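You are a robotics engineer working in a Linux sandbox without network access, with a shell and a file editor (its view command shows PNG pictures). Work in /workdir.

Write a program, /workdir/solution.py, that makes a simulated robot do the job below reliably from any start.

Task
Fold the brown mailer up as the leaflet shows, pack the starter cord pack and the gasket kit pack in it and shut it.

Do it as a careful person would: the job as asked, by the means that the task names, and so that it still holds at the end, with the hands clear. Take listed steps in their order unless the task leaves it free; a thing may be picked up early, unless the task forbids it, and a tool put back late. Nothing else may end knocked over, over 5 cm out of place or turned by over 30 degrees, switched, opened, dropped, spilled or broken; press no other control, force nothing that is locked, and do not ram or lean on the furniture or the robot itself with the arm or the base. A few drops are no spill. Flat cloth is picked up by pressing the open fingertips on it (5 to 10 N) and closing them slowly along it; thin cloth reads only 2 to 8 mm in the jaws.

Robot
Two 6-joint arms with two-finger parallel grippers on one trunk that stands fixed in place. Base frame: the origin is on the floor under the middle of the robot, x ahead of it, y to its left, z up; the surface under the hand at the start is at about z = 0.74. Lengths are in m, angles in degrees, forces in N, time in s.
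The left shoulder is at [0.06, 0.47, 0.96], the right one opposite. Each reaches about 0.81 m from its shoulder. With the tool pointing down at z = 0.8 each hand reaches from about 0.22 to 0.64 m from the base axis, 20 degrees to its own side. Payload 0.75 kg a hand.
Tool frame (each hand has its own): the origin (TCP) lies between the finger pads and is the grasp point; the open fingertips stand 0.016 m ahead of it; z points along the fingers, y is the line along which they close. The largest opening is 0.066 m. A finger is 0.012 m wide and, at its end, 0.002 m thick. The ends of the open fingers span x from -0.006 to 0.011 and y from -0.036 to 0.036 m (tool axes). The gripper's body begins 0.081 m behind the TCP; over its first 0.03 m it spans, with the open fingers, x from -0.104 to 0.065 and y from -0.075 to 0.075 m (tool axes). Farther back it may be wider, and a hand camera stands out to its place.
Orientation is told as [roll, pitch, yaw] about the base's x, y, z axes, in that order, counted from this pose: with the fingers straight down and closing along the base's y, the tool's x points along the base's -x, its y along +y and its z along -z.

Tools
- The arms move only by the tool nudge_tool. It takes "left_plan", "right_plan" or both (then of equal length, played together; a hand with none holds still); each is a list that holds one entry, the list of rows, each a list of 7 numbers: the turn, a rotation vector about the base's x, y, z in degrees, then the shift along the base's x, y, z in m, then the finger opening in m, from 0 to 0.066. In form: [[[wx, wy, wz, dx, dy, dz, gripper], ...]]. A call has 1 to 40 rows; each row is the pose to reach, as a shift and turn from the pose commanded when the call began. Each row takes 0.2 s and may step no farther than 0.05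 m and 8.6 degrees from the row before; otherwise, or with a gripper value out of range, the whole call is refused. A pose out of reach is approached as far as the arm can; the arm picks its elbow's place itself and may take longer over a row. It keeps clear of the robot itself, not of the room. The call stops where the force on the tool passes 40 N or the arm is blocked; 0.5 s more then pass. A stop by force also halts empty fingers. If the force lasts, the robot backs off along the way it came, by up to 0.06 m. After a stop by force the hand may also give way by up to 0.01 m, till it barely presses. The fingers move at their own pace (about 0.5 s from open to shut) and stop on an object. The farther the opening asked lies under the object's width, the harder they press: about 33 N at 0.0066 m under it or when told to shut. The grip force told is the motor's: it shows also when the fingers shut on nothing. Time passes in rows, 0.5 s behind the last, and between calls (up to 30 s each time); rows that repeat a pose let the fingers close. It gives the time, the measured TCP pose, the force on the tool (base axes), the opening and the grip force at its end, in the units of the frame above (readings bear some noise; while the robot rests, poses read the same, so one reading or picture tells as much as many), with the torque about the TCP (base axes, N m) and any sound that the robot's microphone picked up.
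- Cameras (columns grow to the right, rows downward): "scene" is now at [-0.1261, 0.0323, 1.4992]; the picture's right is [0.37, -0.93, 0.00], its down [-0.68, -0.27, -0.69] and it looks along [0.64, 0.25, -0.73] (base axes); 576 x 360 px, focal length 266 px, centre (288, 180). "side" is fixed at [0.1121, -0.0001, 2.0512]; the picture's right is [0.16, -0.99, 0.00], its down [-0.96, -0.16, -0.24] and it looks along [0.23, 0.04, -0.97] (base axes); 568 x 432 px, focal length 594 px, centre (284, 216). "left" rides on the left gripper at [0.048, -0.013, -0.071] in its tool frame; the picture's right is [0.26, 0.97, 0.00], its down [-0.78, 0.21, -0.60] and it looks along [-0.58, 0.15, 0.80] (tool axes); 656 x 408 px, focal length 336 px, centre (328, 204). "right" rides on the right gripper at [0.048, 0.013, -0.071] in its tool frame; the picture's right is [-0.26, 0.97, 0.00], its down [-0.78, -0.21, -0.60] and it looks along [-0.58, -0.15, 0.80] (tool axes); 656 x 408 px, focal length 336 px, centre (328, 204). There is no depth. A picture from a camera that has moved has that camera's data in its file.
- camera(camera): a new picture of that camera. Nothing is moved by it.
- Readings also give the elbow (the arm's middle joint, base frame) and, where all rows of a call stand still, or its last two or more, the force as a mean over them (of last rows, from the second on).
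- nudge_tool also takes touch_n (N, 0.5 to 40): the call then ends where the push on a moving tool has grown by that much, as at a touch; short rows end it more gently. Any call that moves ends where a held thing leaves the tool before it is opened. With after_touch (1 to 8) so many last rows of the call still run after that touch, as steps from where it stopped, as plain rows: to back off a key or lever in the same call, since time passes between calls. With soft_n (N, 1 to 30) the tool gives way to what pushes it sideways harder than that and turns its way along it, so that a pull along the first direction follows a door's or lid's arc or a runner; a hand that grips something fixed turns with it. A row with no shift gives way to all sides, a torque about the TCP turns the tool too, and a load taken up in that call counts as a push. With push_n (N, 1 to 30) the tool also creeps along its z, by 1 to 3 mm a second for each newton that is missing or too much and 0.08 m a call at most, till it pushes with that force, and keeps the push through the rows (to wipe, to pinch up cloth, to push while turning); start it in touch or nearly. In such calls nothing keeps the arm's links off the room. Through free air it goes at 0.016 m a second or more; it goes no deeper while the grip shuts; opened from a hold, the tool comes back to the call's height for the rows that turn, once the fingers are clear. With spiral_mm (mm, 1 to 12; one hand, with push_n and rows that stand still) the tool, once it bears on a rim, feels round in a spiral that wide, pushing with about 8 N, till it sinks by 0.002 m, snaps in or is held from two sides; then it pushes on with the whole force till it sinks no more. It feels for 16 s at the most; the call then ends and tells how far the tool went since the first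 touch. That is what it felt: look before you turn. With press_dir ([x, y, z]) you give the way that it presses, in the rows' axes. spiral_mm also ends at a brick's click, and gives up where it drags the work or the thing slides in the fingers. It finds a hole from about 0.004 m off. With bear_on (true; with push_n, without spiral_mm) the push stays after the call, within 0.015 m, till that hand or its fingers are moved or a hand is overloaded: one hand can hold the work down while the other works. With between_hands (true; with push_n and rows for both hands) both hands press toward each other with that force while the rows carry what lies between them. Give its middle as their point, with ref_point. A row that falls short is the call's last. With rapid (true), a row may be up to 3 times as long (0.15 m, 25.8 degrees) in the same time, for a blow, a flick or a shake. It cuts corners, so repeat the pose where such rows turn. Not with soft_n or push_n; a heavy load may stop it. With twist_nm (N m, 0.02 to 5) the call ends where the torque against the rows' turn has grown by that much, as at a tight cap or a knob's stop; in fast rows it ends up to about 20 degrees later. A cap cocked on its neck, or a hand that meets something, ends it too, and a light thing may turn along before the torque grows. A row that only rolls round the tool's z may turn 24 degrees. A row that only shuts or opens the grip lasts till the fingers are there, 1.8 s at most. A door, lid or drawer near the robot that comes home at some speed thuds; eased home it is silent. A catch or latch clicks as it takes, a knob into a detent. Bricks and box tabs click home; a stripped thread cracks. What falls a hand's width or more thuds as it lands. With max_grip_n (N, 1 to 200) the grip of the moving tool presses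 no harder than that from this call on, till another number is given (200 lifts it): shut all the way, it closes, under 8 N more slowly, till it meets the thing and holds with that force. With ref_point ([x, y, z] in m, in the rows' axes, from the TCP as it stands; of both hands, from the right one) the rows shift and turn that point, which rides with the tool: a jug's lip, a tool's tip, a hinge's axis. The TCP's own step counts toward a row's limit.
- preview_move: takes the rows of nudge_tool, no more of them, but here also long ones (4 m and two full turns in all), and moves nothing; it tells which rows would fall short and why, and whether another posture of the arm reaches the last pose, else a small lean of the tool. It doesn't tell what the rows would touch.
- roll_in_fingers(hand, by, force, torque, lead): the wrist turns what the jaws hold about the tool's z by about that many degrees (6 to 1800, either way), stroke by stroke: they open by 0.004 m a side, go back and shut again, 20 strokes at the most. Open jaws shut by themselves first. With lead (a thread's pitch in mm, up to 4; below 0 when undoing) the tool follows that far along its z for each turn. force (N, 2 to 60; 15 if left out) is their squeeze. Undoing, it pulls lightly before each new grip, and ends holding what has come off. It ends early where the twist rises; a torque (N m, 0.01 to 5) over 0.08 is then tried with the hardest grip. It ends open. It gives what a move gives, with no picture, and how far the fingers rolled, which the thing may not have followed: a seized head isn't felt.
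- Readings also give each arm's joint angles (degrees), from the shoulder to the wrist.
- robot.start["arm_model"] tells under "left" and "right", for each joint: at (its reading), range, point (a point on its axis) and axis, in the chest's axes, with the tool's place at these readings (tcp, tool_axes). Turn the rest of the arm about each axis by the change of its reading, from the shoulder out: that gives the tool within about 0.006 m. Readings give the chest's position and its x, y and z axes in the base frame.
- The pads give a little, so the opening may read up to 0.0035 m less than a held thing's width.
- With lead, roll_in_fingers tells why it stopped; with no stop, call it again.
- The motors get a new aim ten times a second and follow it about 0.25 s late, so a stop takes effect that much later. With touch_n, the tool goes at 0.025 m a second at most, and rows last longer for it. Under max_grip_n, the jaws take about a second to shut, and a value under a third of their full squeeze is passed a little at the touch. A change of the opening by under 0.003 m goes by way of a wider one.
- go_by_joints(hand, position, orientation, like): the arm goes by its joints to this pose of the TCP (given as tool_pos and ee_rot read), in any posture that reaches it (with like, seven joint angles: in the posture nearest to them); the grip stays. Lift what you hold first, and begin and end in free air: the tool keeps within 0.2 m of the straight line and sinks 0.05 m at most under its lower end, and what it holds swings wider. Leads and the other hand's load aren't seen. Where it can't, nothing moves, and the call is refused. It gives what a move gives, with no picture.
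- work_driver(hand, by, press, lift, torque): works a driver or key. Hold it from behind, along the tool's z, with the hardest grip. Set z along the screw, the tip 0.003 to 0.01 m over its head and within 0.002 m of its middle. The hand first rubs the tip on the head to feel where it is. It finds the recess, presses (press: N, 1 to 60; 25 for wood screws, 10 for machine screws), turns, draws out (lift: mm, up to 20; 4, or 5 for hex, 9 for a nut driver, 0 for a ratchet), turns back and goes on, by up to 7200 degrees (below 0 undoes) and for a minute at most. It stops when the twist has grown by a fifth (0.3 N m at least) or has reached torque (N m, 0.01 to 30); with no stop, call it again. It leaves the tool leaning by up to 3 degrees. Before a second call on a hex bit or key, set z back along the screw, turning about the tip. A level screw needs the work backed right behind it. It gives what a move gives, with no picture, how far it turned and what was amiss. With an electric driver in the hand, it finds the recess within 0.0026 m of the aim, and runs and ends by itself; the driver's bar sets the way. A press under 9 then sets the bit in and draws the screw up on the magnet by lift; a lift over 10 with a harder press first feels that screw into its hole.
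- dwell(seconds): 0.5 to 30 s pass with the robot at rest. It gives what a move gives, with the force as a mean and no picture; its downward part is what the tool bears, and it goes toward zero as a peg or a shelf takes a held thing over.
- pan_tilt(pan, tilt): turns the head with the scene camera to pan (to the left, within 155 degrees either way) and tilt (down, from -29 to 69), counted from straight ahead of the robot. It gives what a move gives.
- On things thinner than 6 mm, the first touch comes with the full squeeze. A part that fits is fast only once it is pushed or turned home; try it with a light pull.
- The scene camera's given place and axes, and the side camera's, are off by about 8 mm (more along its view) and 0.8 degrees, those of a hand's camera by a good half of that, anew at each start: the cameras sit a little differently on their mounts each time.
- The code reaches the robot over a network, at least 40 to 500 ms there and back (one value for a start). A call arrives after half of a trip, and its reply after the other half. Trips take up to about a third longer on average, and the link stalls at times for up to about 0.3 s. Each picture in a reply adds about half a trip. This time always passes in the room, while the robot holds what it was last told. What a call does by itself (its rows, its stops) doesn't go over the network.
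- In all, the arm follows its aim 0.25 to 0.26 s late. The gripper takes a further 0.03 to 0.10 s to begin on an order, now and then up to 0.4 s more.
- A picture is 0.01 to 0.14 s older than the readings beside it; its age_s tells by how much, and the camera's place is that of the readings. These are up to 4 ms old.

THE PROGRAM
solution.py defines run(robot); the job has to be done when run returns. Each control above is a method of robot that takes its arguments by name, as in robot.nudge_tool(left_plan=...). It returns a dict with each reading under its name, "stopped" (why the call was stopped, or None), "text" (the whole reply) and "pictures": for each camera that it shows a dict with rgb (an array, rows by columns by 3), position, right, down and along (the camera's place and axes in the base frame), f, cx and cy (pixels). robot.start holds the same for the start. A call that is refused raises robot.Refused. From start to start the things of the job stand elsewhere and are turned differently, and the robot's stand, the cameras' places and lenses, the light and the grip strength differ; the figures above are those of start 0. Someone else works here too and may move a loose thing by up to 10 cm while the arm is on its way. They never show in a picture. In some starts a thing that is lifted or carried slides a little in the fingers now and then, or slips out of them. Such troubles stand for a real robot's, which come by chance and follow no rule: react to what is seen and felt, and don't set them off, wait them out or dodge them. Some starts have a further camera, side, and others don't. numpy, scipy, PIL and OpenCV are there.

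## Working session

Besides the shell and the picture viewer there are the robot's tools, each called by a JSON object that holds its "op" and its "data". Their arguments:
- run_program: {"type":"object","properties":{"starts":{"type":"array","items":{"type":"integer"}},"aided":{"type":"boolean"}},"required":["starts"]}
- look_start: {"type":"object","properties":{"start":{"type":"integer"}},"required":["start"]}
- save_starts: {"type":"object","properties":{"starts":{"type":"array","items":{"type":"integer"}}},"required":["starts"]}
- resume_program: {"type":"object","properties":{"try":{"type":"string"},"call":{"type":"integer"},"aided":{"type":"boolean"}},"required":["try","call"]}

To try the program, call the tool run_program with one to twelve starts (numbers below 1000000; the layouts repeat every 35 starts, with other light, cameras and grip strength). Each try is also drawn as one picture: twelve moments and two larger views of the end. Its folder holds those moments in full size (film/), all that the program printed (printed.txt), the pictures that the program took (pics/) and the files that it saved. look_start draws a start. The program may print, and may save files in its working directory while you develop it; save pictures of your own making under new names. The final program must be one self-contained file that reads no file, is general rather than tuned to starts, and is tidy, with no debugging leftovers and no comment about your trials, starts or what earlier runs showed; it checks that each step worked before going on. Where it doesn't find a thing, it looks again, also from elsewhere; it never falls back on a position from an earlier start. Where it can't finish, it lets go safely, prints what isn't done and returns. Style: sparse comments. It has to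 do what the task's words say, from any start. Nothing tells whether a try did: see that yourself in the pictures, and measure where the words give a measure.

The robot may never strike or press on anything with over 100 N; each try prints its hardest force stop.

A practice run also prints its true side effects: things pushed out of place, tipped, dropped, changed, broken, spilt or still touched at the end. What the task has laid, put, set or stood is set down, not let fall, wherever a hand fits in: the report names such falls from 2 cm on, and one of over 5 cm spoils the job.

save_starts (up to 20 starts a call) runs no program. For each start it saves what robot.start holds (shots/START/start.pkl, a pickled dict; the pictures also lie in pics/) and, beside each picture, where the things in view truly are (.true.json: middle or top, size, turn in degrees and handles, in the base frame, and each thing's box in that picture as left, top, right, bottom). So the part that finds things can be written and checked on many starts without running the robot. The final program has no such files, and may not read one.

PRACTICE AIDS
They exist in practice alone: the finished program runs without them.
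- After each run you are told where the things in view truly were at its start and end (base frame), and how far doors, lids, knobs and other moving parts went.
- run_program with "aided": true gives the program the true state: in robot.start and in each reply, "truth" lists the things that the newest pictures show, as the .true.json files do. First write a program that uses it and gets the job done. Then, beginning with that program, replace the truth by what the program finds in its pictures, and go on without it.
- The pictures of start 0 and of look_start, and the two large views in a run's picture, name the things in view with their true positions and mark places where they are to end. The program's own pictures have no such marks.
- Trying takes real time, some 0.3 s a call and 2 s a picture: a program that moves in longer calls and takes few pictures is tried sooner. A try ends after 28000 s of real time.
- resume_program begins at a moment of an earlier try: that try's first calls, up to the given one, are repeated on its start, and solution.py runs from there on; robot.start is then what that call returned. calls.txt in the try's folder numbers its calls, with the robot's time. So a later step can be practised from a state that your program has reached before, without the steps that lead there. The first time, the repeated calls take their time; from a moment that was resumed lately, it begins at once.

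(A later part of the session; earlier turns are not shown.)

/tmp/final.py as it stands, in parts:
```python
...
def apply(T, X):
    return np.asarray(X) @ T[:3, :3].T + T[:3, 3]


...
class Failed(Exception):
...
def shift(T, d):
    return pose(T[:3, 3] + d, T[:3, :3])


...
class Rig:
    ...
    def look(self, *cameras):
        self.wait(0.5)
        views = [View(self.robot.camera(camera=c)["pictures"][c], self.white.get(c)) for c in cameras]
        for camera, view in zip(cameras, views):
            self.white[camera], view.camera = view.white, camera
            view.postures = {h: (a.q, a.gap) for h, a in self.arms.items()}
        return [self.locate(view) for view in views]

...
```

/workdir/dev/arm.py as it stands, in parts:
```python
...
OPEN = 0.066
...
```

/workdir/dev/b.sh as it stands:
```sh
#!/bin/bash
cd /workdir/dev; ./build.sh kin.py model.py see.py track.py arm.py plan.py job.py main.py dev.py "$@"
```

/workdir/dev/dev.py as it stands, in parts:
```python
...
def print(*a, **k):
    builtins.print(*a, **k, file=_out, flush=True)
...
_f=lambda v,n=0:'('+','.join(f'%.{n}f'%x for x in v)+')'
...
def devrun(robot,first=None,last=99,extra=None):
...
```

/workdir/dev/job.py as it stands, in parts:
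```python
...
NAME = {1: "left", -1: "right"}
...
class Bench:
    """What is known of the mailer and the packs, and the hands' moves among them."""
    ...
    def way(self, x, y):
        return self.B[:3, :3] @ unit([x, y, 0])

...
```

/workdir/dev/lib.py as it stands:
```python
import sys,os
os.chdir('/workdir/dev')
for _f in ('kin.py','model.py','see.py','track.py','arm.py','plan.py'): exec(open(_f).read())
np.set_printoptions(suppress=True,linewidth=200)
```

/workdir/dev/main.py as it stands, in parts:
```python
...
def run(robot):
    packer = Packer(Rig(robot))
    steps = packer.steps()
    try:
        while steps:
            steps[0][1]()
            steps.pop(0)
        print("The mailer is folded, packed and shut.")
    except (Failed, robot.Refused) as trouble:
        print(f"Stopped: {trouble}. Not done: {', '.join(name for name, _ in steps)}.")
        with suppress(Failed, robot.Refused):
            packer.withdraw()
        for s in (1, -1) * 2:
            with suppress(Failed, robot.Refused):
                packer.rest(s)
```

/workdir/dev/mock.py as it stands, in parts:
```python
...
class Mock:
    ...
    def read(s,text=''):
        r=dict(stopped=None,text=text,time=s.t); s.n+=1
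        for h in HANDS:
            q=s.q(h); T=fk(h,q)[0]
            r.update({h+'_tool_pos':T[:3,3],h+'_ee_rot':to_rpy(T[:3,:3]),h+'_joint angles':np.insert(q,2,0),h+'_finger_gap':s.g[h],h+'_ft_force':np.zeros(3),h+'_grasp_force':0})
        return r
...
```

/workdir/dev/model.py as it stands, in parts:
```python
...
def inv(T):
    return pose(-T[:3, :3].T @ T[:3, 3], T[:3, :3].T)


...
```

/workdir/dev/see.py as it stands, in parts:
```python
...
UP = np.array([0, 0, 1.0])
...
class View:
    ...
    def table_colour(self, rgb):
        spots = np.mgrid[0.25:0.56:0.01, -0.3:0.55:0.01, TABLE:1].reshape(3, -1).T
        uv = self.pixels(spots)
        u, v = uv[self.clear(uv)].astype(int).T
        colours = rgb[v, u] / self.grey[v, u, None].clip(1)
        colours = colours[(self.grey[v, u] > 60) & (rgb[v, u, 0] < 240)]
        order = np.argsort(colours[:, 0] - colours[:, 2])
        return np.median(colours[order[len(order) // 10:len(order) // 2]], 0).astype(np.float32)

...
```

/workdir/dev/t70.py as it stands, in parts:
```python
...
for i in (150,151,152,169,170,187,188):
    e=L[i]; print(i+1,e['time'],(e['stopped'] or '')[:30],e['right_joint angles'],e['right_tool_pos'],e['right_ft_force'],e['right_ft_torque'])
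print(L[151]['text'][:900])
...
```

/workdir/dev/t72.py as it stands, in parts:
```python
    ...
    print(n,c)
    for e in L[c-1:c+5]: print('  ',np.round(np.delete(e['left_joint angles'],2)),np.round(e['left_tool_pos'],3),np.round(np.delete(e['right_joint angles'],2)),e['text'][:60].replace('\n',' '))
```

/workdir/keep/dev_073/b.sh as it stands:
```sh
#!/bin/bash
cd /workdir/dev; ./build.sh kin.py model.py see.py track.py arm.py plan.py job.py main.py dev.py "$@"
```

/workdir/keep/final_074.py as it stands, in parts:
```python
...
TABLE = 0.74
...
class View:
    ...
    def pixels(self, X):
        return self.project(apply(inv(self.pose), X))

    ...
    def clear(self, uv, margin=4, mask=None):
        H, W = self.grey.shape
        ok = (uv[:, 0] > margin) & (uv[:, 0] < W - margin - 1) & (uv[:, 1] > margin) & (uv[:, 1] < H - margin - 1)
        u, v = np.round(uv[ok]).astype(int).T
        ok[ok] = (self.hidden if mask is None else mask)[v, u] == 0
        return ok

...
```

View /tmp/ends.png

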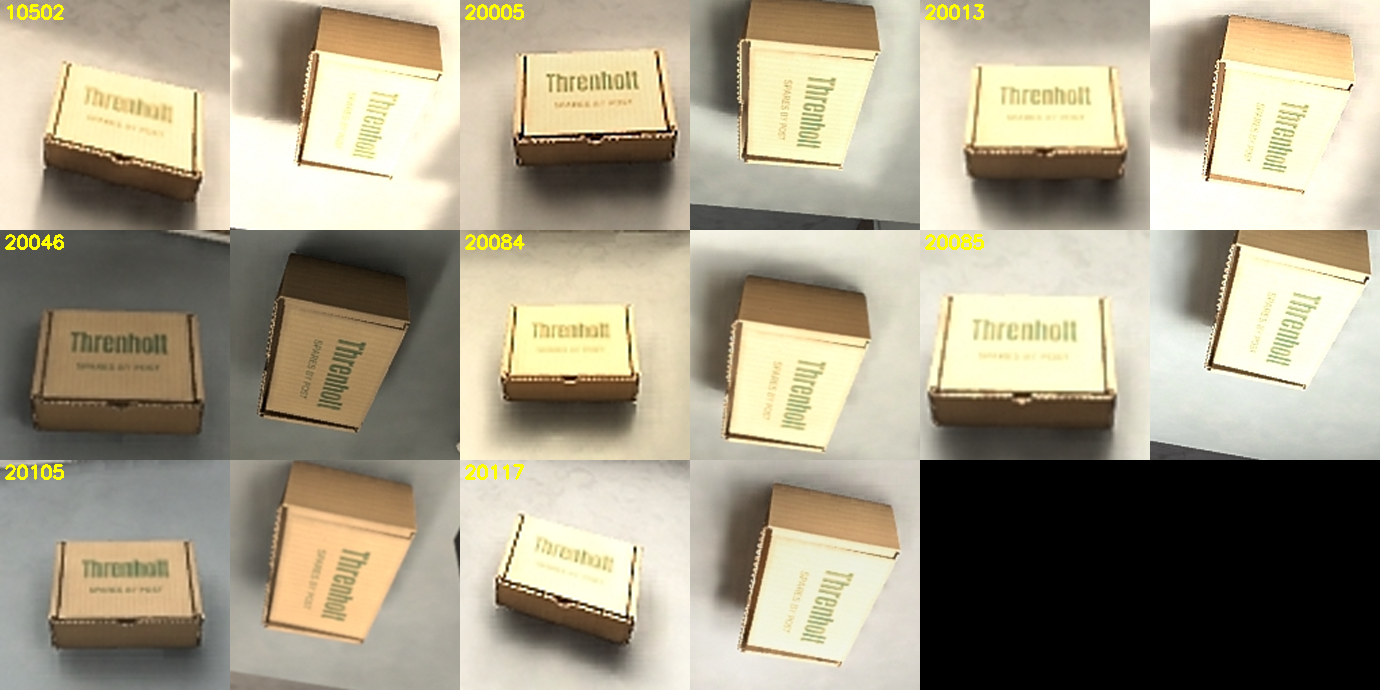

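```bash
cd /workdir/dev; cat arm.py; sed -n '/#385/,/#404/p' ../runs/084_start10502/out.txt | cut -c1-160 | head -30; grep -B3 -A14 "#393 STOP" ../runs/084_start10502/out.txt | cut -c1-160
```

```text
HANDS = ("left", "right")
OPEN = 0.066
STICK = np.array([0.15, 1.02, 0.48, 0.17, 0.24, 0.21])
SPRING = np.array([130, 265, 227, 35, 37, 10.4])
LIMITS = np.array([(-170, 170), (-100, 68), (20, 175), (-170, 170), (-104, 122), (-172, 172)])


class Failed(Exception):
    pass


def between(A, B, t):
    turn = Rot.from_matrix(B[:3, :3] @ A[:3, :3].T).as_rotvec()
    return pose(A[:3, 3] + t * (B[:3, 3] - A[:3, 3]), Rot.from_rotvec(t * turn).as_matrix() @ A[:3, :3])


def apart(A, B):
    return np.linalg.norm(B[:3, 3] - A[:3, 3]), np.degrees(Rot.from_matrix(B[:3, :3] @ A[:3, :3].T).magnitude())


def shift(T, d):
    return pose(T[:3, 3] + d, T[:3, :3])


def tool(z, y):
    z = unit(z)
    y = unit(np.asarray(y, float) - np.dot(y, z) * z)
    return np.column_stack([np.cross(y, z), y, z])


def sag(q):
    """Degrees by which gravity bends the shoulder and the elbow beyond their command."""
    up, fore = np.sin(np.radians([q[1] + KINK, q[1] + q[2]]))
    return np.array([0, 0.38 + 0.95 * up + 0.35 * fore, 0.33 * fore, -0.15, 0, 0])


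class Arm:
    """One arm: its calibration, and the command that the robot holds for it."""

    def __init__(self, name):
        self.name, self.sign = name, SIGN[name]
        self.errors = np.zeros(12)
        self.mount = MOUNT[name]
        self.grip, self.gap, self.flip = OPEN, OPEN, False
        self.cmd = self.aim = self.q = None
        self.unsure = False

    def stand(self, errors=None):
        e, c = self.errors if errors is None else errors, shoulder(self.name)
        R = Rot.from_rotvec(e[6:9]).as_matrix()
        return pose(c - R @ c + e[9:12], R)

    def true(self, q, errors=None):
        e = self.errors if errors is None else errors
        return self.stand(e) @ fk(self.name, q + e[:6])[0]

    def joints_for(self, T, flip=None):
        q = ik(self.name, inv(self.stand()) @ T, self.flip if flip is None else flip)
        if q is None:
            raise Failed(f"the {self.name} hand can't reach {np.round(T[:3, 3], 2)}")
        return q - self.errors[:6]

    def reaches(self, T, flip=None):
        try:
            q = self.joints_for(T, flip)
        except Failed:
            return False
        return bool(np.all((q > LIMITS[:, 0]) & (q < LIMITS[:, 1])))

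    def pressing(self, T, force):
        """The aim with which the tool, held up at T, pushes with this force."""
        q = self.joints_for(T)
        return self.true(q + np.degrees(jacobian(self.name, q)[:3].T @ force / SPRING))

    @property
    def at(self):
        return self.true(self.q)


class Rig:
    """The robot, moved and seen in true poses."""

    def __init__(self, robot):
        self.robot, self.arms = robot, {h: Arm(h) for h in HANDS}
        self.clicks, self.white, self.scene = 0, {}, None
        self.note(robot.start)
        for h, a in self.arms.items():
            a.cmd, a.aim = self.told(h), a.at

    def told(self, h):
        return pose(self.r[h + "_tool_pos"], from_rpy(self.r[h + "_ee_rot"]))

    def note(self, reply):
        self.r = reply
        self.clicks += reply["text"].partition("heard:")[2].count("click")
        for h, a in self.arms.items():
            read = np.delete(reply[h + "_joint angles"], 2)
            a.flip, a.gap = bool(read[4] < 0), reply[h + "_finger_gap"]
            q = ik(h, self.told(h), a.flip)
            a.q = q if q is not None and np.abs(q - read).max() < 0.7 else read
        return reply

    def look(self, *cameras):
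        self.wait(0.5)
        views = [View(self.robot.camera(camera=c)["pictures"][c], self.white.get(c)) for c in cameras]
        for camera, view in zip(cameras, views):
            self.white[camera], view.camera = view.white, camera
            view.postures = {h: (a.q, a.gap) for h, a in self.arms.items()}
        return [self.locate(view) for view in views]

    def locate(self, view):
        """Gives the view its camera's pose, and blanks out the robot in it."""
        if view.camera in HANDS:
            view.pose = self.arms[view.camera].true(view.postures[view.camera][0]) @ self.arms[view.camera].mount
        elif self.scene is not None:
            view.pose = self.scene
        view.home, view.hidden[:] = view.pose, 0
        for h, (q, gap) in view.postures.items():
            for s in (1, -1):
                view.paint(view.hidden, apply(self.arms[h].true(q), (FINGER_HULL + [0, gap / 2, 0]) * [1, s, 1]))
            centres, radii = spheres(self.arms[h], q, gap, jaws=False)
            Y = apply(inv(view.pose), centres[0])
            for y, uv, r in zip(Y, view.project(Y), radii):
                if h != view.camera and y[2] > 2 * r and np.abs(uv).max() < 2000:
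                    cv2.circle(view.hidden, tuple(map(int, uv)), int(1.15 * view.f * r * np.linalg.norm(y) / y[2] ** 2), 1, -1)
        if view.camera not in HANDS:
            view.paint(view.hidden, np.array([(x, y, PLATE[1]) for x in (0.05, PLATE[0]) for y in (-0.7, 0.7)]))
        view.hidden = cv2.dilate(view.hidden, np.ones((7, 7) if view.camera in HANDS else (3, 3), np.uint8))
        return view

    def head(self, pan, tilt):
        self.note(self.robot.pan_tilt(pan=pan, tilt=tilt))
        self.scene = None

    def wait(self, seconds):
        self.note(self.robot.dwell(seconds=seconds))

    def command(self, h, C, flip=None):
        like = np.insert(ik(h, C, self.arms[h].flip if flip is None else flip), 2, 0.0)
        try:
            self.note(self.robot.go_by_joints(hand=h, position=C[:3, 3].tolist(), orientation=to_rpy(C[:3, :3]).tolist(), like=like.tolist()))
        except self.robot.Refused:
            return False
        self.arms[h].cmd, self.arms[h].unsure = C, False
        return True

    def jump(self, h, q, splits=2):
        """Goes to a posture by the joints, in halves where the whole way is refused."""
        if self.command(h, fk(h, q - sag(q))[0], q[4] < 0):
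            self.arms[h].aim = self.arms[h].true(q)
        elif splits:
            self.jump(h, (self.arms[h].q + q) / 2, splits - 1)
            self.jump(h, q, splits - 1)
        else:
            raise Failed(f"the {h} arm found no way")

    def commands(self, h, poses):
        """The poses to command so that the true tool follows the given ones in spite of friction and sag."""
        a, out = self.arms[h], []
        last, way = a.q, np.zeros(6)
        for T in poses:
            q = a.joints_for(T)
            way = np.clip(way + (q - last) / 0.06, -1, 1)
            last = q
            out.append(fk(h, q + way * STICK - sag(q))[0])
        return out

    def move(self, step=0.03, turn=7.0, hold=0, grip=None, by_joints=False, **options):
        """Takes the true tools through the poses given as left= and right=, with one opening for each or for all."""
        ways = {h: options.pop(h) for h in HANDS if h in options}
        ways = {h: [w] if isinstance(w, np.ndarray) else list(w) for h, w in ways.items()}
        for h in ways:
            if self.arms[h].unsure:
                self.command(h, self.arms[h].cmd)
        count = len(next(iter(ways.values())))
        poses, gaps = {h: [self.arms[h].aim] for h in ways}, {h: [self.arms[h].grip] for h in ways}
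        for k in range(count):
            ends = {h: (poses[h][-1], w[k]) for h, w in ways.items()}
            n = max(max(d / step, t / turn) for d, t in (apart(*e) for e in ends.values()))
            if by_joints:
                n = max(n, *(np.abs(self.arms[h].joints_for(A) - self.arms[h].joints_for(B)).max() / turn for h, (A, B) in ends.items()))
            n = max(1, int(np.ceil(n - 1e-6)))
            for h, (A, B) in ends.items():
                a, parts = self.arms[h], (np.arange(n) + 1) / n
                if by_joints:
                    qa, qb = a.joints_for(A), a.joints_for(B)
                    poses[h] += [a.true(qa + (qb - qa) * t) for t in parts]
                else:
                    poses[h] += [between(A, B, t) for t in parts]
                g = (grip or {}).get(h, a.grip)
                gaps[h] += [g] * n if np.isscalar(g) else list(gaps[h][-1] + (g[k] - gaps[h][-1]) * parts)
        for g in gaps.values():
            for i in range(1, len(g) - 1):
                if min(abs(g[i] - g[i - 1]), abs(g[-1] - g[i]) or 1) < 0.0033:
                    g[i] = g[i - 1]
        poses, gaps = ({h: p[1:] + p[-1:] * hold for h, p in d.items()} for d in (poses, gaps))
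        wanted = {h: [self.arms[h].cmd] + self.commands(h, p) for h, p in poses.items()}
        rows = []
        for i in range(len(next(iter(poses.values())))):
            n = int(max(max(d / 0.049, t / 8.4) for d, t in (apart(c[i], c[i + 1]) for c in wanted.values()))) + 1
            rows += [{h: (between(c[i], c[i + 1], (k + 1) / n), poses[h][i], gaps[h][i]) for h, c in wanted.items()} for k in range(n)]
        for i in range(0, len(rows), 40):
            if stopped := self.send(rows[i:i + 40], options):
                return stopped

    def send(self, rows, options):
        plans = {}
        for h in rows[0]:
            C = self.arms[h].cmd
            plans[h + "_plan"] = [[[*np.degrees(Rot.from_matrix(T[:3, :3] @ C[:3, :3].T).as_rotvec()).tolist(),
                                    *(T[:3, 3] - C[:3, 3]).tolist(), float(np.clip(g, 0, OPEN))] for T, _, g in (r[h] for r in rows)]]
        reply = self.note(self.robot.nudge_tool(**plans, **options))
        stopped = reply["stopped"] or next((line for line in reply["text"].splitlines() if "out of reach" in line), None)
        for h, a in self.arms.items():
            if h in rows[0]:
                a.cmd, a.aim, a.grip = (fk(h, a.q - sag(a.q))[0], a.at, rows[-1][h][2]) if stopped else rows[-1][h]
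        if stopped:
            for h, a in self.arms.items():
                a.unsure = not self.command(h, a.cmd)
        return stopped


def calibrate(arms, sights, blank):
    """Fits each arm's joint offsets and stand, and the blank's place, to sights of (hand, joints, M, information)."""
    spread = np.r_[3, 2, 3, 8, 3, 5, [0.006] * 3, [0.005] * 3]
    slack = np.diag([0.0012] * 3 + [0.0004] * 3) ** 2
    roots = [np.linalg.cholesky(np.linalg.inv(np.linalg.inv(info + 1e-3 * np.eye(6)) + slack)).T for _, _, _, info in sights]

    def misses(x):
        B = flat(*x[24:])
        return [L @ untwist(M @ inv(B) @ arms[h].true(q, x[12 * HANDS.index(h):][:12]) @ arms[h].mount) for (h, q, M, _), L in zip(sights, roots)]

    def cost(x):
        return np.concatenate([m / (1 + m @ m / 40) ** 0.25 for m in misses(x)] + [x[:24] / np.tile(spread, 2), (x[24:] - blank) / [0.05, 0.05, 10]])

    x = least_squares(cost, np.r_[arms["left"].errors, arms["right"].errors, blank], x_scale=np.r_[spread, spread, 0.01, 0.01, 2]).x
    for i, h in enumerate(HANDS):
        arms[h].errors = x[12 * i:12 * i + 12]
    return x[24:], np.array([np.linalg.norm(m) for m in misses(x)])
#384 through r tip (-13,-157,76) push (0,-0,0) F12 g0 box(1,-1,0) innerR=17 outerR=47 topR=25 
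#389 OBS review:side (389,1,2) 0.79 outerR=48 topR=24 innerR=20 
#392 through r tip (-12,-53,97) push (0,1,-1) F11 g66 box(1,-0,0) innerR=21 outerR=90 topR=34 
#393 STOP stopped in row 17 (right hand): the held thing left the tool; the commanded pose is now the measured one
#393 REFUSED go_by_joints it found no way there; nothing moved
#393 REFUSED go_by_joints it found no way there; nothing moved
#393 down r tip (-9,-96,17) push (0,0,0) F14 g33 box(1,-0,0) innerR=56 topR=97 
#393 REFUSED go_by_joints it found no way there; nothing moved
#394 squeezed r tip (-8,-95,22) push (2,3,-6) F12 g8 box(3,-2,0) innerR=104 topR=76 
#394 REFUSED go_by_joints it found no way there; nothing moved
#395 REFUSED go_by_joints it found no way there; nothing moved
#396 pushed r tip (-4,-91,20) push (3,4,-16) F15 g9 box(7,2,-1) innerR=100 topR=80 clickclick
#399 off r tip (-33,-108,91) push (-0,0,2) F11 g35 box(5,2,-1)  
#404 OBS review:until (394,7,1) 0.76 outerR=87 topR=79 innerR=99  ERR(-0.0,3.6,-0.4)
== #404 8 pack the starter cord t=849
#412 OBS search:ready (394,4,1) 0.79  
#412 room 0.008 l tip (-39,297,284) push (0,-1,-2) F3 g66 box(1,-2,0)  
#417 OBS pick:pack (393,6,1) 0.77   ERR(-0.7,2.7,-0.1)
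```

```bash
cd /workdir/dev; cat kin.py model.py plan.py
```

```text
import numpy as np
from scipy.spatial.transform import Rotation as Rot

DOWN = np.diag([-1.0, 1.0, -1.0])
SIGN = {"left": 1.0, "right": -1.0}
UPPER, FORE, HAND = np.hypot(0.3, 0.06), 0.3, 0.2
KINK = np.degrees(np.arctan2(0.06, 0.3))


def unit(v):
    v = np.asarray(v, float)
    return v / np.linalg.norm(v)


def rot(axis, deg):
    axis = np.eye(3)["xyz".index(axis)] if isinstance(axis, str) else unit(axis)
    return Rot.from_rotvec(axis * np.radians(deg)).as_matrix()


def from_rpy(rpy):
    return Rot.from_euler("xyz", rpy, degrees=True).as_matrix() @ DOWN


def to_rpy(R):
    return Rot.from_matrix(R @ DOWN).as_euler("xyz", degrees=True)


def pose(p, R):
    T = np.eye(4)
    T[:3, :3], T[:3, 3] = R, p
    return T


def shoulder(hand):
    return np.array([0.06, 0.47 * SIGN[hand], 0.96])


def fk(hand, q):
    s = -SIGN[hand]
    R1 = rot("z", s * q[0])
    R2 = R1 @ rot("y", q[1])
    e = shoulder(hand) + R2 @ [0.06, 0, 0.3]
    R3 = R2 @ rot("y", q[2])
    w = e + R3 @ [0, 0, FORE]
    R6 = R3 @ rot("z", s * q[3]) @ rot("y", q[4]) @ rot("z", s * q[5])
    return pose(w + R6 @ [0, 0, HAND], R6), e, w


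def ik(hand, T, flip=False):
    s = -SIGN[hand]
    d = T[:3, 3] - HAND * T[:3, 2] - shoulder(hand)
    r, L = np.hypot(d[0], d[1]), np.linalg.norm(d)
    if L >= UPPER + FORE:
        return None
    q1 = s * np.degrees(np.arctan2(d[1], d[0]))
    a = np.degrees(np.arccos((UPPER**2 + L**2 - FORE**2) / (2 * UPPER * L)))
    b = np.degrees(np.arccos((L**2 - UPPER**2 - FORE**2) / (2 * UPPER * FORE)))
    q2 = np.degrees(np.arctan2(r, d[2])) - a - KINK
    q3 = b + KINK
    W = (rot("z", s * q1) @ rot("y", q2 + q3)).T @ T[:3, :3]
    u, v, w = Rot.from_matrix(W).as_euler("ZYZ", degrees=True)
    if flip:
        u, v, w = u - 180 * np.sign(u), -v, w - 180 * np.sign(w)
    return np.array([q1, q2, q3, s * u, v, s * w])


def jacobian(hand, q):
    s = -SIGN[hand]
    T, e, w = fk(hand, q)
    R1 = rot("z", s * q[0])
    R3 = R1 @ rot("y", q[1] + q[2])
    axes = [np.array([0, 0, s]), R1[:, 1], R1[:, 1], s * R3[:, 2], (R3 @ rot("z", s * q[3]))[:, 1], s * T[:3, 2]]
    at = [shoulder(hand)] * 2 + [e, w, w, w]
    return np.array([[*np.cross(a, T[:3, 3] - p), *a] for a, p in zip(axes, at)]).T
import copy
import cv2

THICK = 0.003


def _mirror(pts):
    return [(x, -y) for x, y in pts[::-1]]


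def _panels():
    # name: parent, a point on the crease, its axis, outline in the flat blank (mm)
    notch = [(-119.5 + 10 * np.cos(a), 10 * np.sin(a)) for a in np.radians([90, 54, 18, -18, -54, -90])]
    corner = [(263.5 + 22 * np.sin(a), 55 + 22 * np.cos(a)) for a in np.radians([0, 22.5, 45, 67.5, 90])]
    P = {
        "base": (None, None, None, [(-56.5, -93.2), (56.5, -93.2), (56.5, 93.2), (-56.5, 93.2)]),
        "front": ("base", (-56.5, 0), (0, 1, 0), [(-56.5, -90), (-56.5, 90), (-119.5, 90)] + notch + [(-119.5, -90)]),
        "back": ("base", (56.5, 0), (0, -1, 0), [(56.5, -90), (119.6, -90), (119.6, 90), (56.5, 90)]),
        "lid": ("back", (119.6, 0), (0, -1, 0), [(119.6, -82), (229.3, -82), (229.3, 82), (119.6, 82)]),
        "tuck": ("lid", (229.3, 0), (0, -1, 0), [(229.3, -77)] + _mirror(corner)[::-1] + corner[::-1] + [(229.3, 77)]),
    }
    ear = [(59.5, 90), (117.3, 90), (115.5, 116), (101, 141.5), (62.8, 141.5), (59.5, 138)]
    sides = {
        "fear": ("front", 90, [(-x, y) for x, y in ear[::-1]]),
        "bear": ("back", 90, ear),
        "outer": ("base", 93.2, [(-57.5, 93.2), (57.5, 93.2), (57.5, 156.3), (-57.5, 156.3)]),
        "top": ("outer", 156.3, [(-53.4, 156.3), (53.4, 156.3), (53.4, 163.2), (-53.4, 163.2)]),
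        "inner": ("top", 163.2, [(-53.4, 163.2), (53.4, 163.2), (50.5, 223.4), (-50.5, 223.4)]),
        "wing": ("lid", 82, [(121.5, 82), (221.5, 82), (203, 135), (168, 135), (152, 125.7), (136, 112), (125, 96)]),
    }
    for name, (parent, y, pts) in sides.items():
        for side, s in (("L", 1), ("R", -1)):
            P[name + side] = (parent + side if parent in sides else parent, (0, s * y), (s, 0, 0), pts if s > 0 else _mirror(pts))
    out = {}
    for k, (parent, at, axis, pts) in P.items():
        pts = np.array(pts, float) / 1000
        if np.sum(pts[:, 0] * np.roll(pts[:, 1], -1) - pts[:, 1] * np.roll(pts[:, 0], -1)) < 0:
            pts = pts[::-1]
        out[k] = (parent, at and np.array([*at, 0.0]) / 1000, axis, np.column_stack([pts, np.zeros(len(pts))]))
    return out


PANELS = _panels()


def fold(angles):
    T = {"base": np.eye(4)}
    for k, (parent, at, axis, _) in PANELS.items():
        if parent:
            R = rot(axis, angles.get(k, 0.0))
            T[k] = T[parent] @ pose(at - R @ at, R)
    return T


def apply(T, X):
    return np.asarray(X) @ T[:3, :3].T + T[:3, 3]


def inv(T):
    return pose(-T[:3, :3].T @ T[:3, 3], T[:3, :3].T)


def twist(v):
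    return pose(v[3:6], Rot.from_rotvec(v[:3]).as_matrix())
from scipy.sparse.csgraph import dijkstra

REST = np.array([24, -7, 103, 12, 80, -72.0])
BODY = np.array([(x, y, -90, 22) for x in (-9, 9) for y in range(-60, 61, 20)] + [(-82, 0, -105, 29), (-50, 0, -115, 24), (44, 0, -82, 26)]
                + [(0, 0, z, 35) for z in (-130, -165, -200, -230)]) / 1000
JAW = np.array([(3, 1, 11, 5), (3, 3, 2, 8), (3, 6, -12, 13), (3, 11, -32, 20), (3, 13, -54, 26)]) / 1000


def spheres(arm, Q, gap, jaws=True):
    """Centres (postures x spheres x 3) and radii of the spheres that cover a hand and its forearm."""
    s, Q = -arm.sign, np.atleast_2d(Q) + arm.errors[:6]
    fore = Rot.from_euler("ZY", np.column_stack([s * Q[:, 0], Q[:, 1] + Q[:, 2]]), degrees=True)
    R = (fore * Rot.from_euler("ZYZ", Q[:, 3:] * [s, 1, s], degrees=True)).as_matrix()
    elbow = shoulder(arm.name) + Rot.from_euler("ZY", Q[:, :2] * [s, 1], degrees=True).apply([0.06, 0, 0.3])
    line = elbow[:, None] + np.linspace(0, FORE, 8)[:, None] * fore.apply([0, 0, 1])[:, None]
    jaw = JAW + [0, gap / 2, 0, 0]
    hand = np.vstack([BODY, jaw, jaw * [1, -1, 1, 1]]) if jaws else BODY
    centres = line[:, -1:] + np.einsum("nij,kj->nki", R, hand[:, :3] + [0, 0, HAND])
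    return apply(arm.stand(), np.hstack([centres, line])), np.r_[hand[:, 3], [0.035] * 8]


class Room:
    """What a flying hand must keep clear of: the furniture, the mailer, the packs and the other arm."""

    def __init__(self, frames, balls):
        self.frames, self.balls = {k: inv(F) for k, F in frames.items()}, balls

    def clearance(self, C, r):
        x, z = C[..., 0], C[..., 2]
        d = [z - TABLE, np.hypot(np.maximum(x - PLATE[0], 0), np.maximum(z - PLATE[1], 0)), 0.63 + 0.15 * (z - TABLE) - x]
        d.append((np.linalg.norm(C[..., None, :] - self.balls[:, :3], axis=-1) - self.balls[:, 3]).min(-1))
        for k, M in self.frames.items():
            Y = apply(M, C)
            d.append(np.hypot(np.maximum(SLABS[k].outside(Y), 0), Y[..., 2]) - THICK / 2)
        return (np.min(d, 0) - r).min(-1)

    def route(self, arm, goal, gap, load=None):
        """Postures on a short way to the goal posture, with room to spare."""

        def free(Q):
            C, r = spheres(arm, Q, gap)
            if load:
                C, r = np.hstack([C, (C[:, len(BODY), None] + C[:, len(BODY) + len(JAW), None]) / 2]), np.r_[r, load]
            return self.clearance(C, r)

        ends = [arm.joints_for(arm.aim), goal]
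        tight = free(ends)

        def cost(a, b):
            Q = np.linspace(a, b, int(np.abs((b - a) * [1, 1, 1, 0.6, 0.6, 0.3]).max() / 1.5) + 2)
            need = np.min([t - 0.001 + 0.0012 * np.abs(Q - e).max(1) for t, e in zip(tight, ends)] + [np.full(len(Q), 0.022)], 0)
            return 5 + np.abs(b - a).max() + 4e4 * np.maximum(need - free(Q), 0).max()

        if cost(*ends) < 5.1 + np.abs(ends[0] - ends[1]).max():
            return [goal]
        nodes = ends + [np.r_[REST[:5], q[5]] for q in ends] + [np.r_[REST[:3] + [-5, -10, 10], q[3:]] for q in ends]
        for q in ends:
            T = arm.true(q)
            for back, up, out in ((0.05, 0, 0), (0, 0.05, 0), (0.1, 0, 0), (0, 0.11, 0), (0, 0.04, 0.08), (0, 0.1, 0.12), (0.05, 0.05, 0.16)):
                via = shift(T, -back * T[:3, 2] + [0, out * arm.sign, up])
                if arm.reaches(via, q[4] < 0):
                    nodes.append(arm.joints_for(via, q[4] < 0))
        costs = np.array([[cost(a, b) if i < k else 0 for k, b in enumerate(nodes)] for i, a in enumerate(nodes)])
        before = dijkstra(costs, directed=False, indices=1, return_predecessors=True)[1]
        way = [before[0]]
        while way[-1] != 1:
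            way.append(before[way[-1]])
        return [nodes[i] for i in way]
```

```bash
cd /workdir/dev; cat data.py | head -30; cat t89.py
```

```text
from lib import *
import pickle,glob
def load(run,n):
    d=f'/workdir/runs/{run:03d}_start{n}/'
    if os.path.exists(d+'log.pkl'): return pickle.load(open(d+'log.pkl','rb'))
    L=pickle.load(open(d+'lite.pkl','rb'))
    for f in glob.glob(d+'pics*.pkl'):
        for i,p in pickle.load(open(f,'rb')).items(): L[i]['pictures']={L[i]['cam']:{**p,'rgb':cv2.imdecode(p['rgb'],1)}}
    return L
def pics(L,cam=None,tag=None):
    return [e for e in L if e.get('cam') and (cam is None or e['cam']==cam) and (tag is None or e['tag']==tag)]
def bgr(e): return np.ascontiguousarray(np.asarray(e['pictures'][e['cam']]['rgb'])[...,::-1]).astype(np.uint8)
S62=[15,8,17,11,12,10,0,1,20,31,32,6]
import sys,glob,json
exec(open('/workdir/solution.py').read())
def load(f):
    j=json.load(open(f[:-3]+'json')); j['rgb']=cv2.imread(f)[...,::-1].copy(); return j
if __name__=='__main__':
    out=[]
    for f in sorted(glob.glob('/workdir/runs/076_start10502/pics/0[0-2]8_scene.png')):
        p=load(f); v=View(p); guess=flat(.36,.08,0)
        move,score=seek([v],'card',placed(guess,{}),guess[:3,3],.24,66,.016)
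        print(f[-14:],v.white,score,place(move@guess))
        for X in ([.34,.03,.743],[.5,.03,.743],[.25,.2,.74],[.3,-.23,.74],[.55,.2,.74],[.45,-.17,.74],[.58,-.15,.74]):
            u,w=v.pixels(np.array(X)).astype(int); print('  ',X,p['rgb'][w,u],round(float(v.tint['card'][w,u]),2),round(float(v.sharp['card'][w,u]),2))
        out.append(np.hstack([p['rgb'][170:,130:470,::-1],cv2.cvtColor((v.tint['card'][170:,130:470]*255).astype(np.uint8),8),cv2.cvtColor(np.clip(v.sharp['card'][170:,130:470]*200,0,255).astype(np.uint8),8)]))
    cv2.imwrite('/tmp/a.png',np.vstack(out[:2]))
```

```bash
cd /workdir/dev; cat > t91.py <<'E'
import sys,glob,json
exec(open('/workdir/keep/final_074.py').read())
def load(f):
    j=json.load(open(f[:-3]+'json')); j['rgb']=cv2.imread(f)[...,::-1].copy(); return j
def count(v,rgb):
    spots = np.mgrid[0.25:0.56:0.01, -0.3:0.55:0.01, TABLE:1].reshape(3, -1).T
    uv = v.pixels(spots); u, w = uv[v.clear(uv)].astype(int).T
    return len(u), int(((v.grey[w,u]>60)&(rgb[w,u,0]<240)).sum())
for d in sorted(glob.glob('/workdir/runs/084_*')):
    o=[]
    for c in('scene','left','right'):
        fs=[f for f in sorted(glob.glob(d+f'/pics/*_{c}.png')) if not f.split('/')[-1].startswith('000')]
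        f=fs[1] if c=='scene' and len(fs)>1 else fs[0]
        p=load(f); v=View(p); o.append((f[-13:-4],count(v,p['rgb']),np.round(v.white,2).tolist()))
    print(d[-5:],o)
E
python3 t91.py 2>&1 | cut -c1-260; ls ../runs/084_start20013/pics | head -12
```

```text
10502 [('018_scene', (2746, 583), [1.090000033378601, 1.0099999904632568, 0.8999999761581421]), ('/009_left', (1768, 100), [1.0700000524520874, 1.0099999904632568, 0.9200000166893005]), ('010_right', (2576, 2468), [1.059999942779541, 1.0199999809265137, 0.9300
20005 [('080_scene', (2752, 2366), [1.0800000429153442, 1.0099999904632568, 0.9100000262260437]), ('/009_left', (1769, 1299), [1.0199999809265137, 1.0299999713897705, 0.9599999785423279]), ('010_right', (2563, 658), [1.0199999809265137, 1.0199999809265137, 0.9
20013 [('086_scene', (2752, 472), [1.059999942779541, 1.0199999809265137, 0.9200000166893005]), ('/009_left', (1771, 182), [1.0499999523162842, 1.0099999904632568, 0.9399999976158142]), ('010_right', (2565, 1323), [1.059999942779541, 1.0099999904632568, 0.9300
20046 [('086_scene', (2752, 2702), [1.0, 1.0199999809265137, 0.9800000190734863]), ('/009_left', (1762, 1718), [1.0299999713897705, 1.0299999713897705, 0.9300000071525574]), ('010_right', (2566, 2513), [1.0299999713897705, 1.0299999713897705, 0.939999997615814
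20084 [('084_scene', (2752, 1009), [1.090000033378601, 1.0299999713897705, 0.8799999952316284]), ('/009_left', (1763, 765), [1.0299999713897705, 1.0199999809265137, 0.949999988079071]), ('010_right', (2563, 1058), [1.0399999618530273, 1.0199999809265137, 0.930
20085 [('090_scene', (2666, 1107), [1.0199999809265137, 1.0199999809265137, 0.9599999785423279]), ('/009_left', (1776, 648), [1.0, 1.0199999809265137, 0.9800000190734863]), ('010_right', (2567, 2478), [1.0299999713897705, 1.0099999904632568, 0.9599999785423279
20105 [('087_scene', (2752, 2717), [0.9800000190734863, 1.0099999904632568, 1.0099999904632568]), ('/009_left', (1769, 1553), [1.0299999713897705, 1.0199999809265137, 0.949999988079071]), ('010_right', (2572, 2471), [0.9900000095367432, 1.0199999809265137, 0.9
20117 [('019_scene', (2752, 1520), [1.0399999618530273, 1.0099999904632568, 0.949999988079071]), ('/009_left', (1769, 1746), [1.0199999809265137, 1.0099999904632568, 0.9599999785423279]), ('010_right', (2569, 1004), [1.0399999618530273, 1.0099999904632568, 0.9
000_left.json
000_left.png
000_right.json
000_right.png
000_scene.json
000_scene.png
000_side.json
000_side.png
008_scene.json
008_scene.png
009_left.json
009_left.png
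```

```bash
cd /workdir/dev; grep -hE " held [0-9]" ../runs/07[0-3]_*/out.txt ../runs/084_*/out.txt | awk '{print $3,$4,$5}' | sort -k2 -n | tail -6; grep -hE " held [0-9]" ../runs/07[0-3]_*/out.txt ../runs/084_*/out.txt | wc -l; grep -lE "THUD|slipped" ../runs/0[6-8]*/out.txt; cat ../runs/07[4-6]_*/printed.txt | sort | uniq -c; grep -B6 -A6 -E "THUD" ../runs/068_start3521/out.txt | cut -c1-170 | head -30
```

```text
0.86 0.0048 3.8
0.97 0.0049 0.5
0.96 0.0067 2.7
0.97 0.0069 1.9
0.97 0.0071 1.6
0.98 0.0075 1.2
76
      1 Stopped: no flat mailer in sight. Not done: find the mailer, find the packs, raise the front wall, raise the back wall, fold the ears in, square the walls, roll the left side, roll the right side, pack the starter cord, pack the gasket kit, crease the tuck flap, shut the lid.
     34 The mailer is folded, packed and shut.
      1 Trying again: the ear stayed flat
      1 Trying again: the fingers missed the pack
      4 Trying again: the left hand was stopped
      3 Trying again: the right hand was stopped
```

```bash
cd /workdir/dev; grep -nE "pack|STOP|Trying" ../runs/068_start3521/out.txt | cut -c1-190 | tail -24; for d in ../runs/07[4-6]_*; do n=$(grep -c . $d/calls.txt); echo -n "$(basename $d|cut -c10-):$n "; done; echo; head -3 ../runs/074_start10500/calls.txt | cut -c1-200; grep -il "thud" ../runs/07*/calls.txt ../runs/084*/calls.txt
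```

```text
121:== #463 9 pack the gasket kit t=944
123:#472 OBS pick:pack (389,-0,-1) 0.86  
125:#476 STOP stopped in row 29 (right hand): the held thing left the tool; the commanded pose is now the measured one
126:Trying again: the right hand was stopped
129:   pack -1 False 
130:   pack -1 (380,-25,-1) 
131:#495 OBS pick:pack (374,25,1) 0.82  
132:   pack -1 (368,0,2) 
133:#500 OBS pick:pack (342,47,5) 0.82  
134:   pack -1 (338,22,6) 
135:#505 OBS pick:pack (303,69,9) 0.77  lid 
136:   pack -1 (301,44,11) 
137:#510 OBS pick:pack (260,87,13) 0.80  
138:   pack -1 (260,62,15) 
139:Trying again: the pack isn't where it was
141:   pack 1 (249,122,-167) 
143:#519 STOP out of reach
144:Trying again: the left hand was stopped
146:#530 STOP out of reach
147:Trying again: the left hand was stopped
149:#541 STOP out of reach
150:Trying again: the left hand was stopped
152:#552 STOP out of reach
153:Trying again: the left hand was stopped
10500:564 10501:536 10503:517 10505:537 10506:533 10508:544 10510:553 10512:513 10513:530 10514:532 10516:559 10518:547 10519:564 10520:563 10521:534 10522:556 10523:519 10524:534 10525:517 10526:539 10527:513 10528:531 10529:533 10530:563 10502:35 10504:579 10507:518 10509:551 10511:548 10515:513 10517:543 10531:557 10532:540 10533:544 10534:567 
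1 3.9 s nudge_tool
2 4.8 s nudge_tool
3 8.8 s nudge_tool
```

```bash
cd /workdir/dev; python3 - <<'E'
s=open('see.py').read()
s=s.replace('''        order = np.argsort(colours[:, 0] - colours[:, 2])
''','''        if len(colours) < 20:
            return np.ones(3, np.float32)
        order = np.argsort(colours[:, 0] - colours[:, 2])
''')
open('see.py','w').write(s)
s=open('main.py').read()
s=s.replace("    except (Failed, robot.Refused) as trouble:\n        print(f\"Stopped","    except Exception as trouble:\n        print(f\"Stopped")
open('main.py','w').write(s)
import pickle,numpy as np
plan={20001:{1:(0,0),-1:(0,-0.04)},20002:{1:(0.025,0),-1:(0.025,0)},20003:{1:(0.135,0),-1:(0.045,0)},20004:{1:(0.082,0),-1:(0.1,0)},20006:{1:(0.045,0),-1:(0.082,0)},20007:{1:(0.063,0),-1:(0.063,0)}}
T=[]
for n,p in plan.items():
    st=pickle.load(open(f'../shots/{n}/start.pkl','rb')); T.append((list(map(float,st['left_tool_pos']))+list(map(float,st['right_tool_pos'])),p)); print(n,T[-1])
open('e36.py','w').write(f'''PLAN={T!r}
def run(robot):
    key=np.r_[robot.start['left_tool_pos'],robot.start['right_tool_pos']]
    drops=dict(min(PLAN,key=lambda e:np.linalg.norm(key-e[0]))[1]); print('drops',drops)
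    _go=Bench.go
    def go(j,s,poses,grip=None,**k):
        if sys._getframe(1).f_code.co_name=='pack' and isinstance(poses,list) and s in drops:
            dy,dz=drops.pop(s); T=shift(poses[1],dy*j.way(0,s))
            _go(j,s,[poses[0],T,shift(T,dz*UP)],**k); _go(j,s,j.arms[s].aim,OPEN,hold=4); _go(j,s,shift(j.arms[s].aim,.02*UP)); _go(j,s,j.arms[s].aim,0,hold=3)
            j.rig.look('scene',NAME[s]); P=j.rig.robot.T
            print('DROPPED',s,dy,dz,_f(apply(inv(P['B']),P['packs'][s][:3,3])*1000),'tilt',P['fresh'][s]); raise Failed('test drop')
        return _go(j,s,poses,grip,**k)
    Bench.go=go
    devrun(robot)
''')
E
./b.sh e36.py; OMP_NUM_THREADS=1 timeout 500 python3 mock.py 2>&1 | tail -5
```

```text
20001 ([0.3316, 0.1247, 1.0414, 0.3173, -0.1574, 1.0496], {1: (0, 0), -1: (0, -0.04)})
20002 ([0.3379, 0.107, 1.0127, 0.3682, -0.1989, 1.0229], {1: (0.025, 0), -1: (0.025, 0)})
20003 ([0.4197, 0.2063, 0.9714, 0.3307, -0.126, 1.0311], {1: (0.135, 0), -1: (0.045, 0)})
20004 ([0.3461, 0.0771, 1.0136, 0.3058, -0.1778, 1.0696], {1: (0.082, 0), -1: (0.1, 0)})
20006 ([0.3818, 0.1705, 0.9739, 0.3259, -0.1377, 1.0035], {1: (0.045, 0), -1: (0.082, 0)})
20007 ([0.3435, 0.0871, 1.0392, 0.4431, -0.2397, 0.9788], {1: (0.063, 0), -1: (0.063, 0)})
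mock 700 calls 1028 s sim, 130 s real
```

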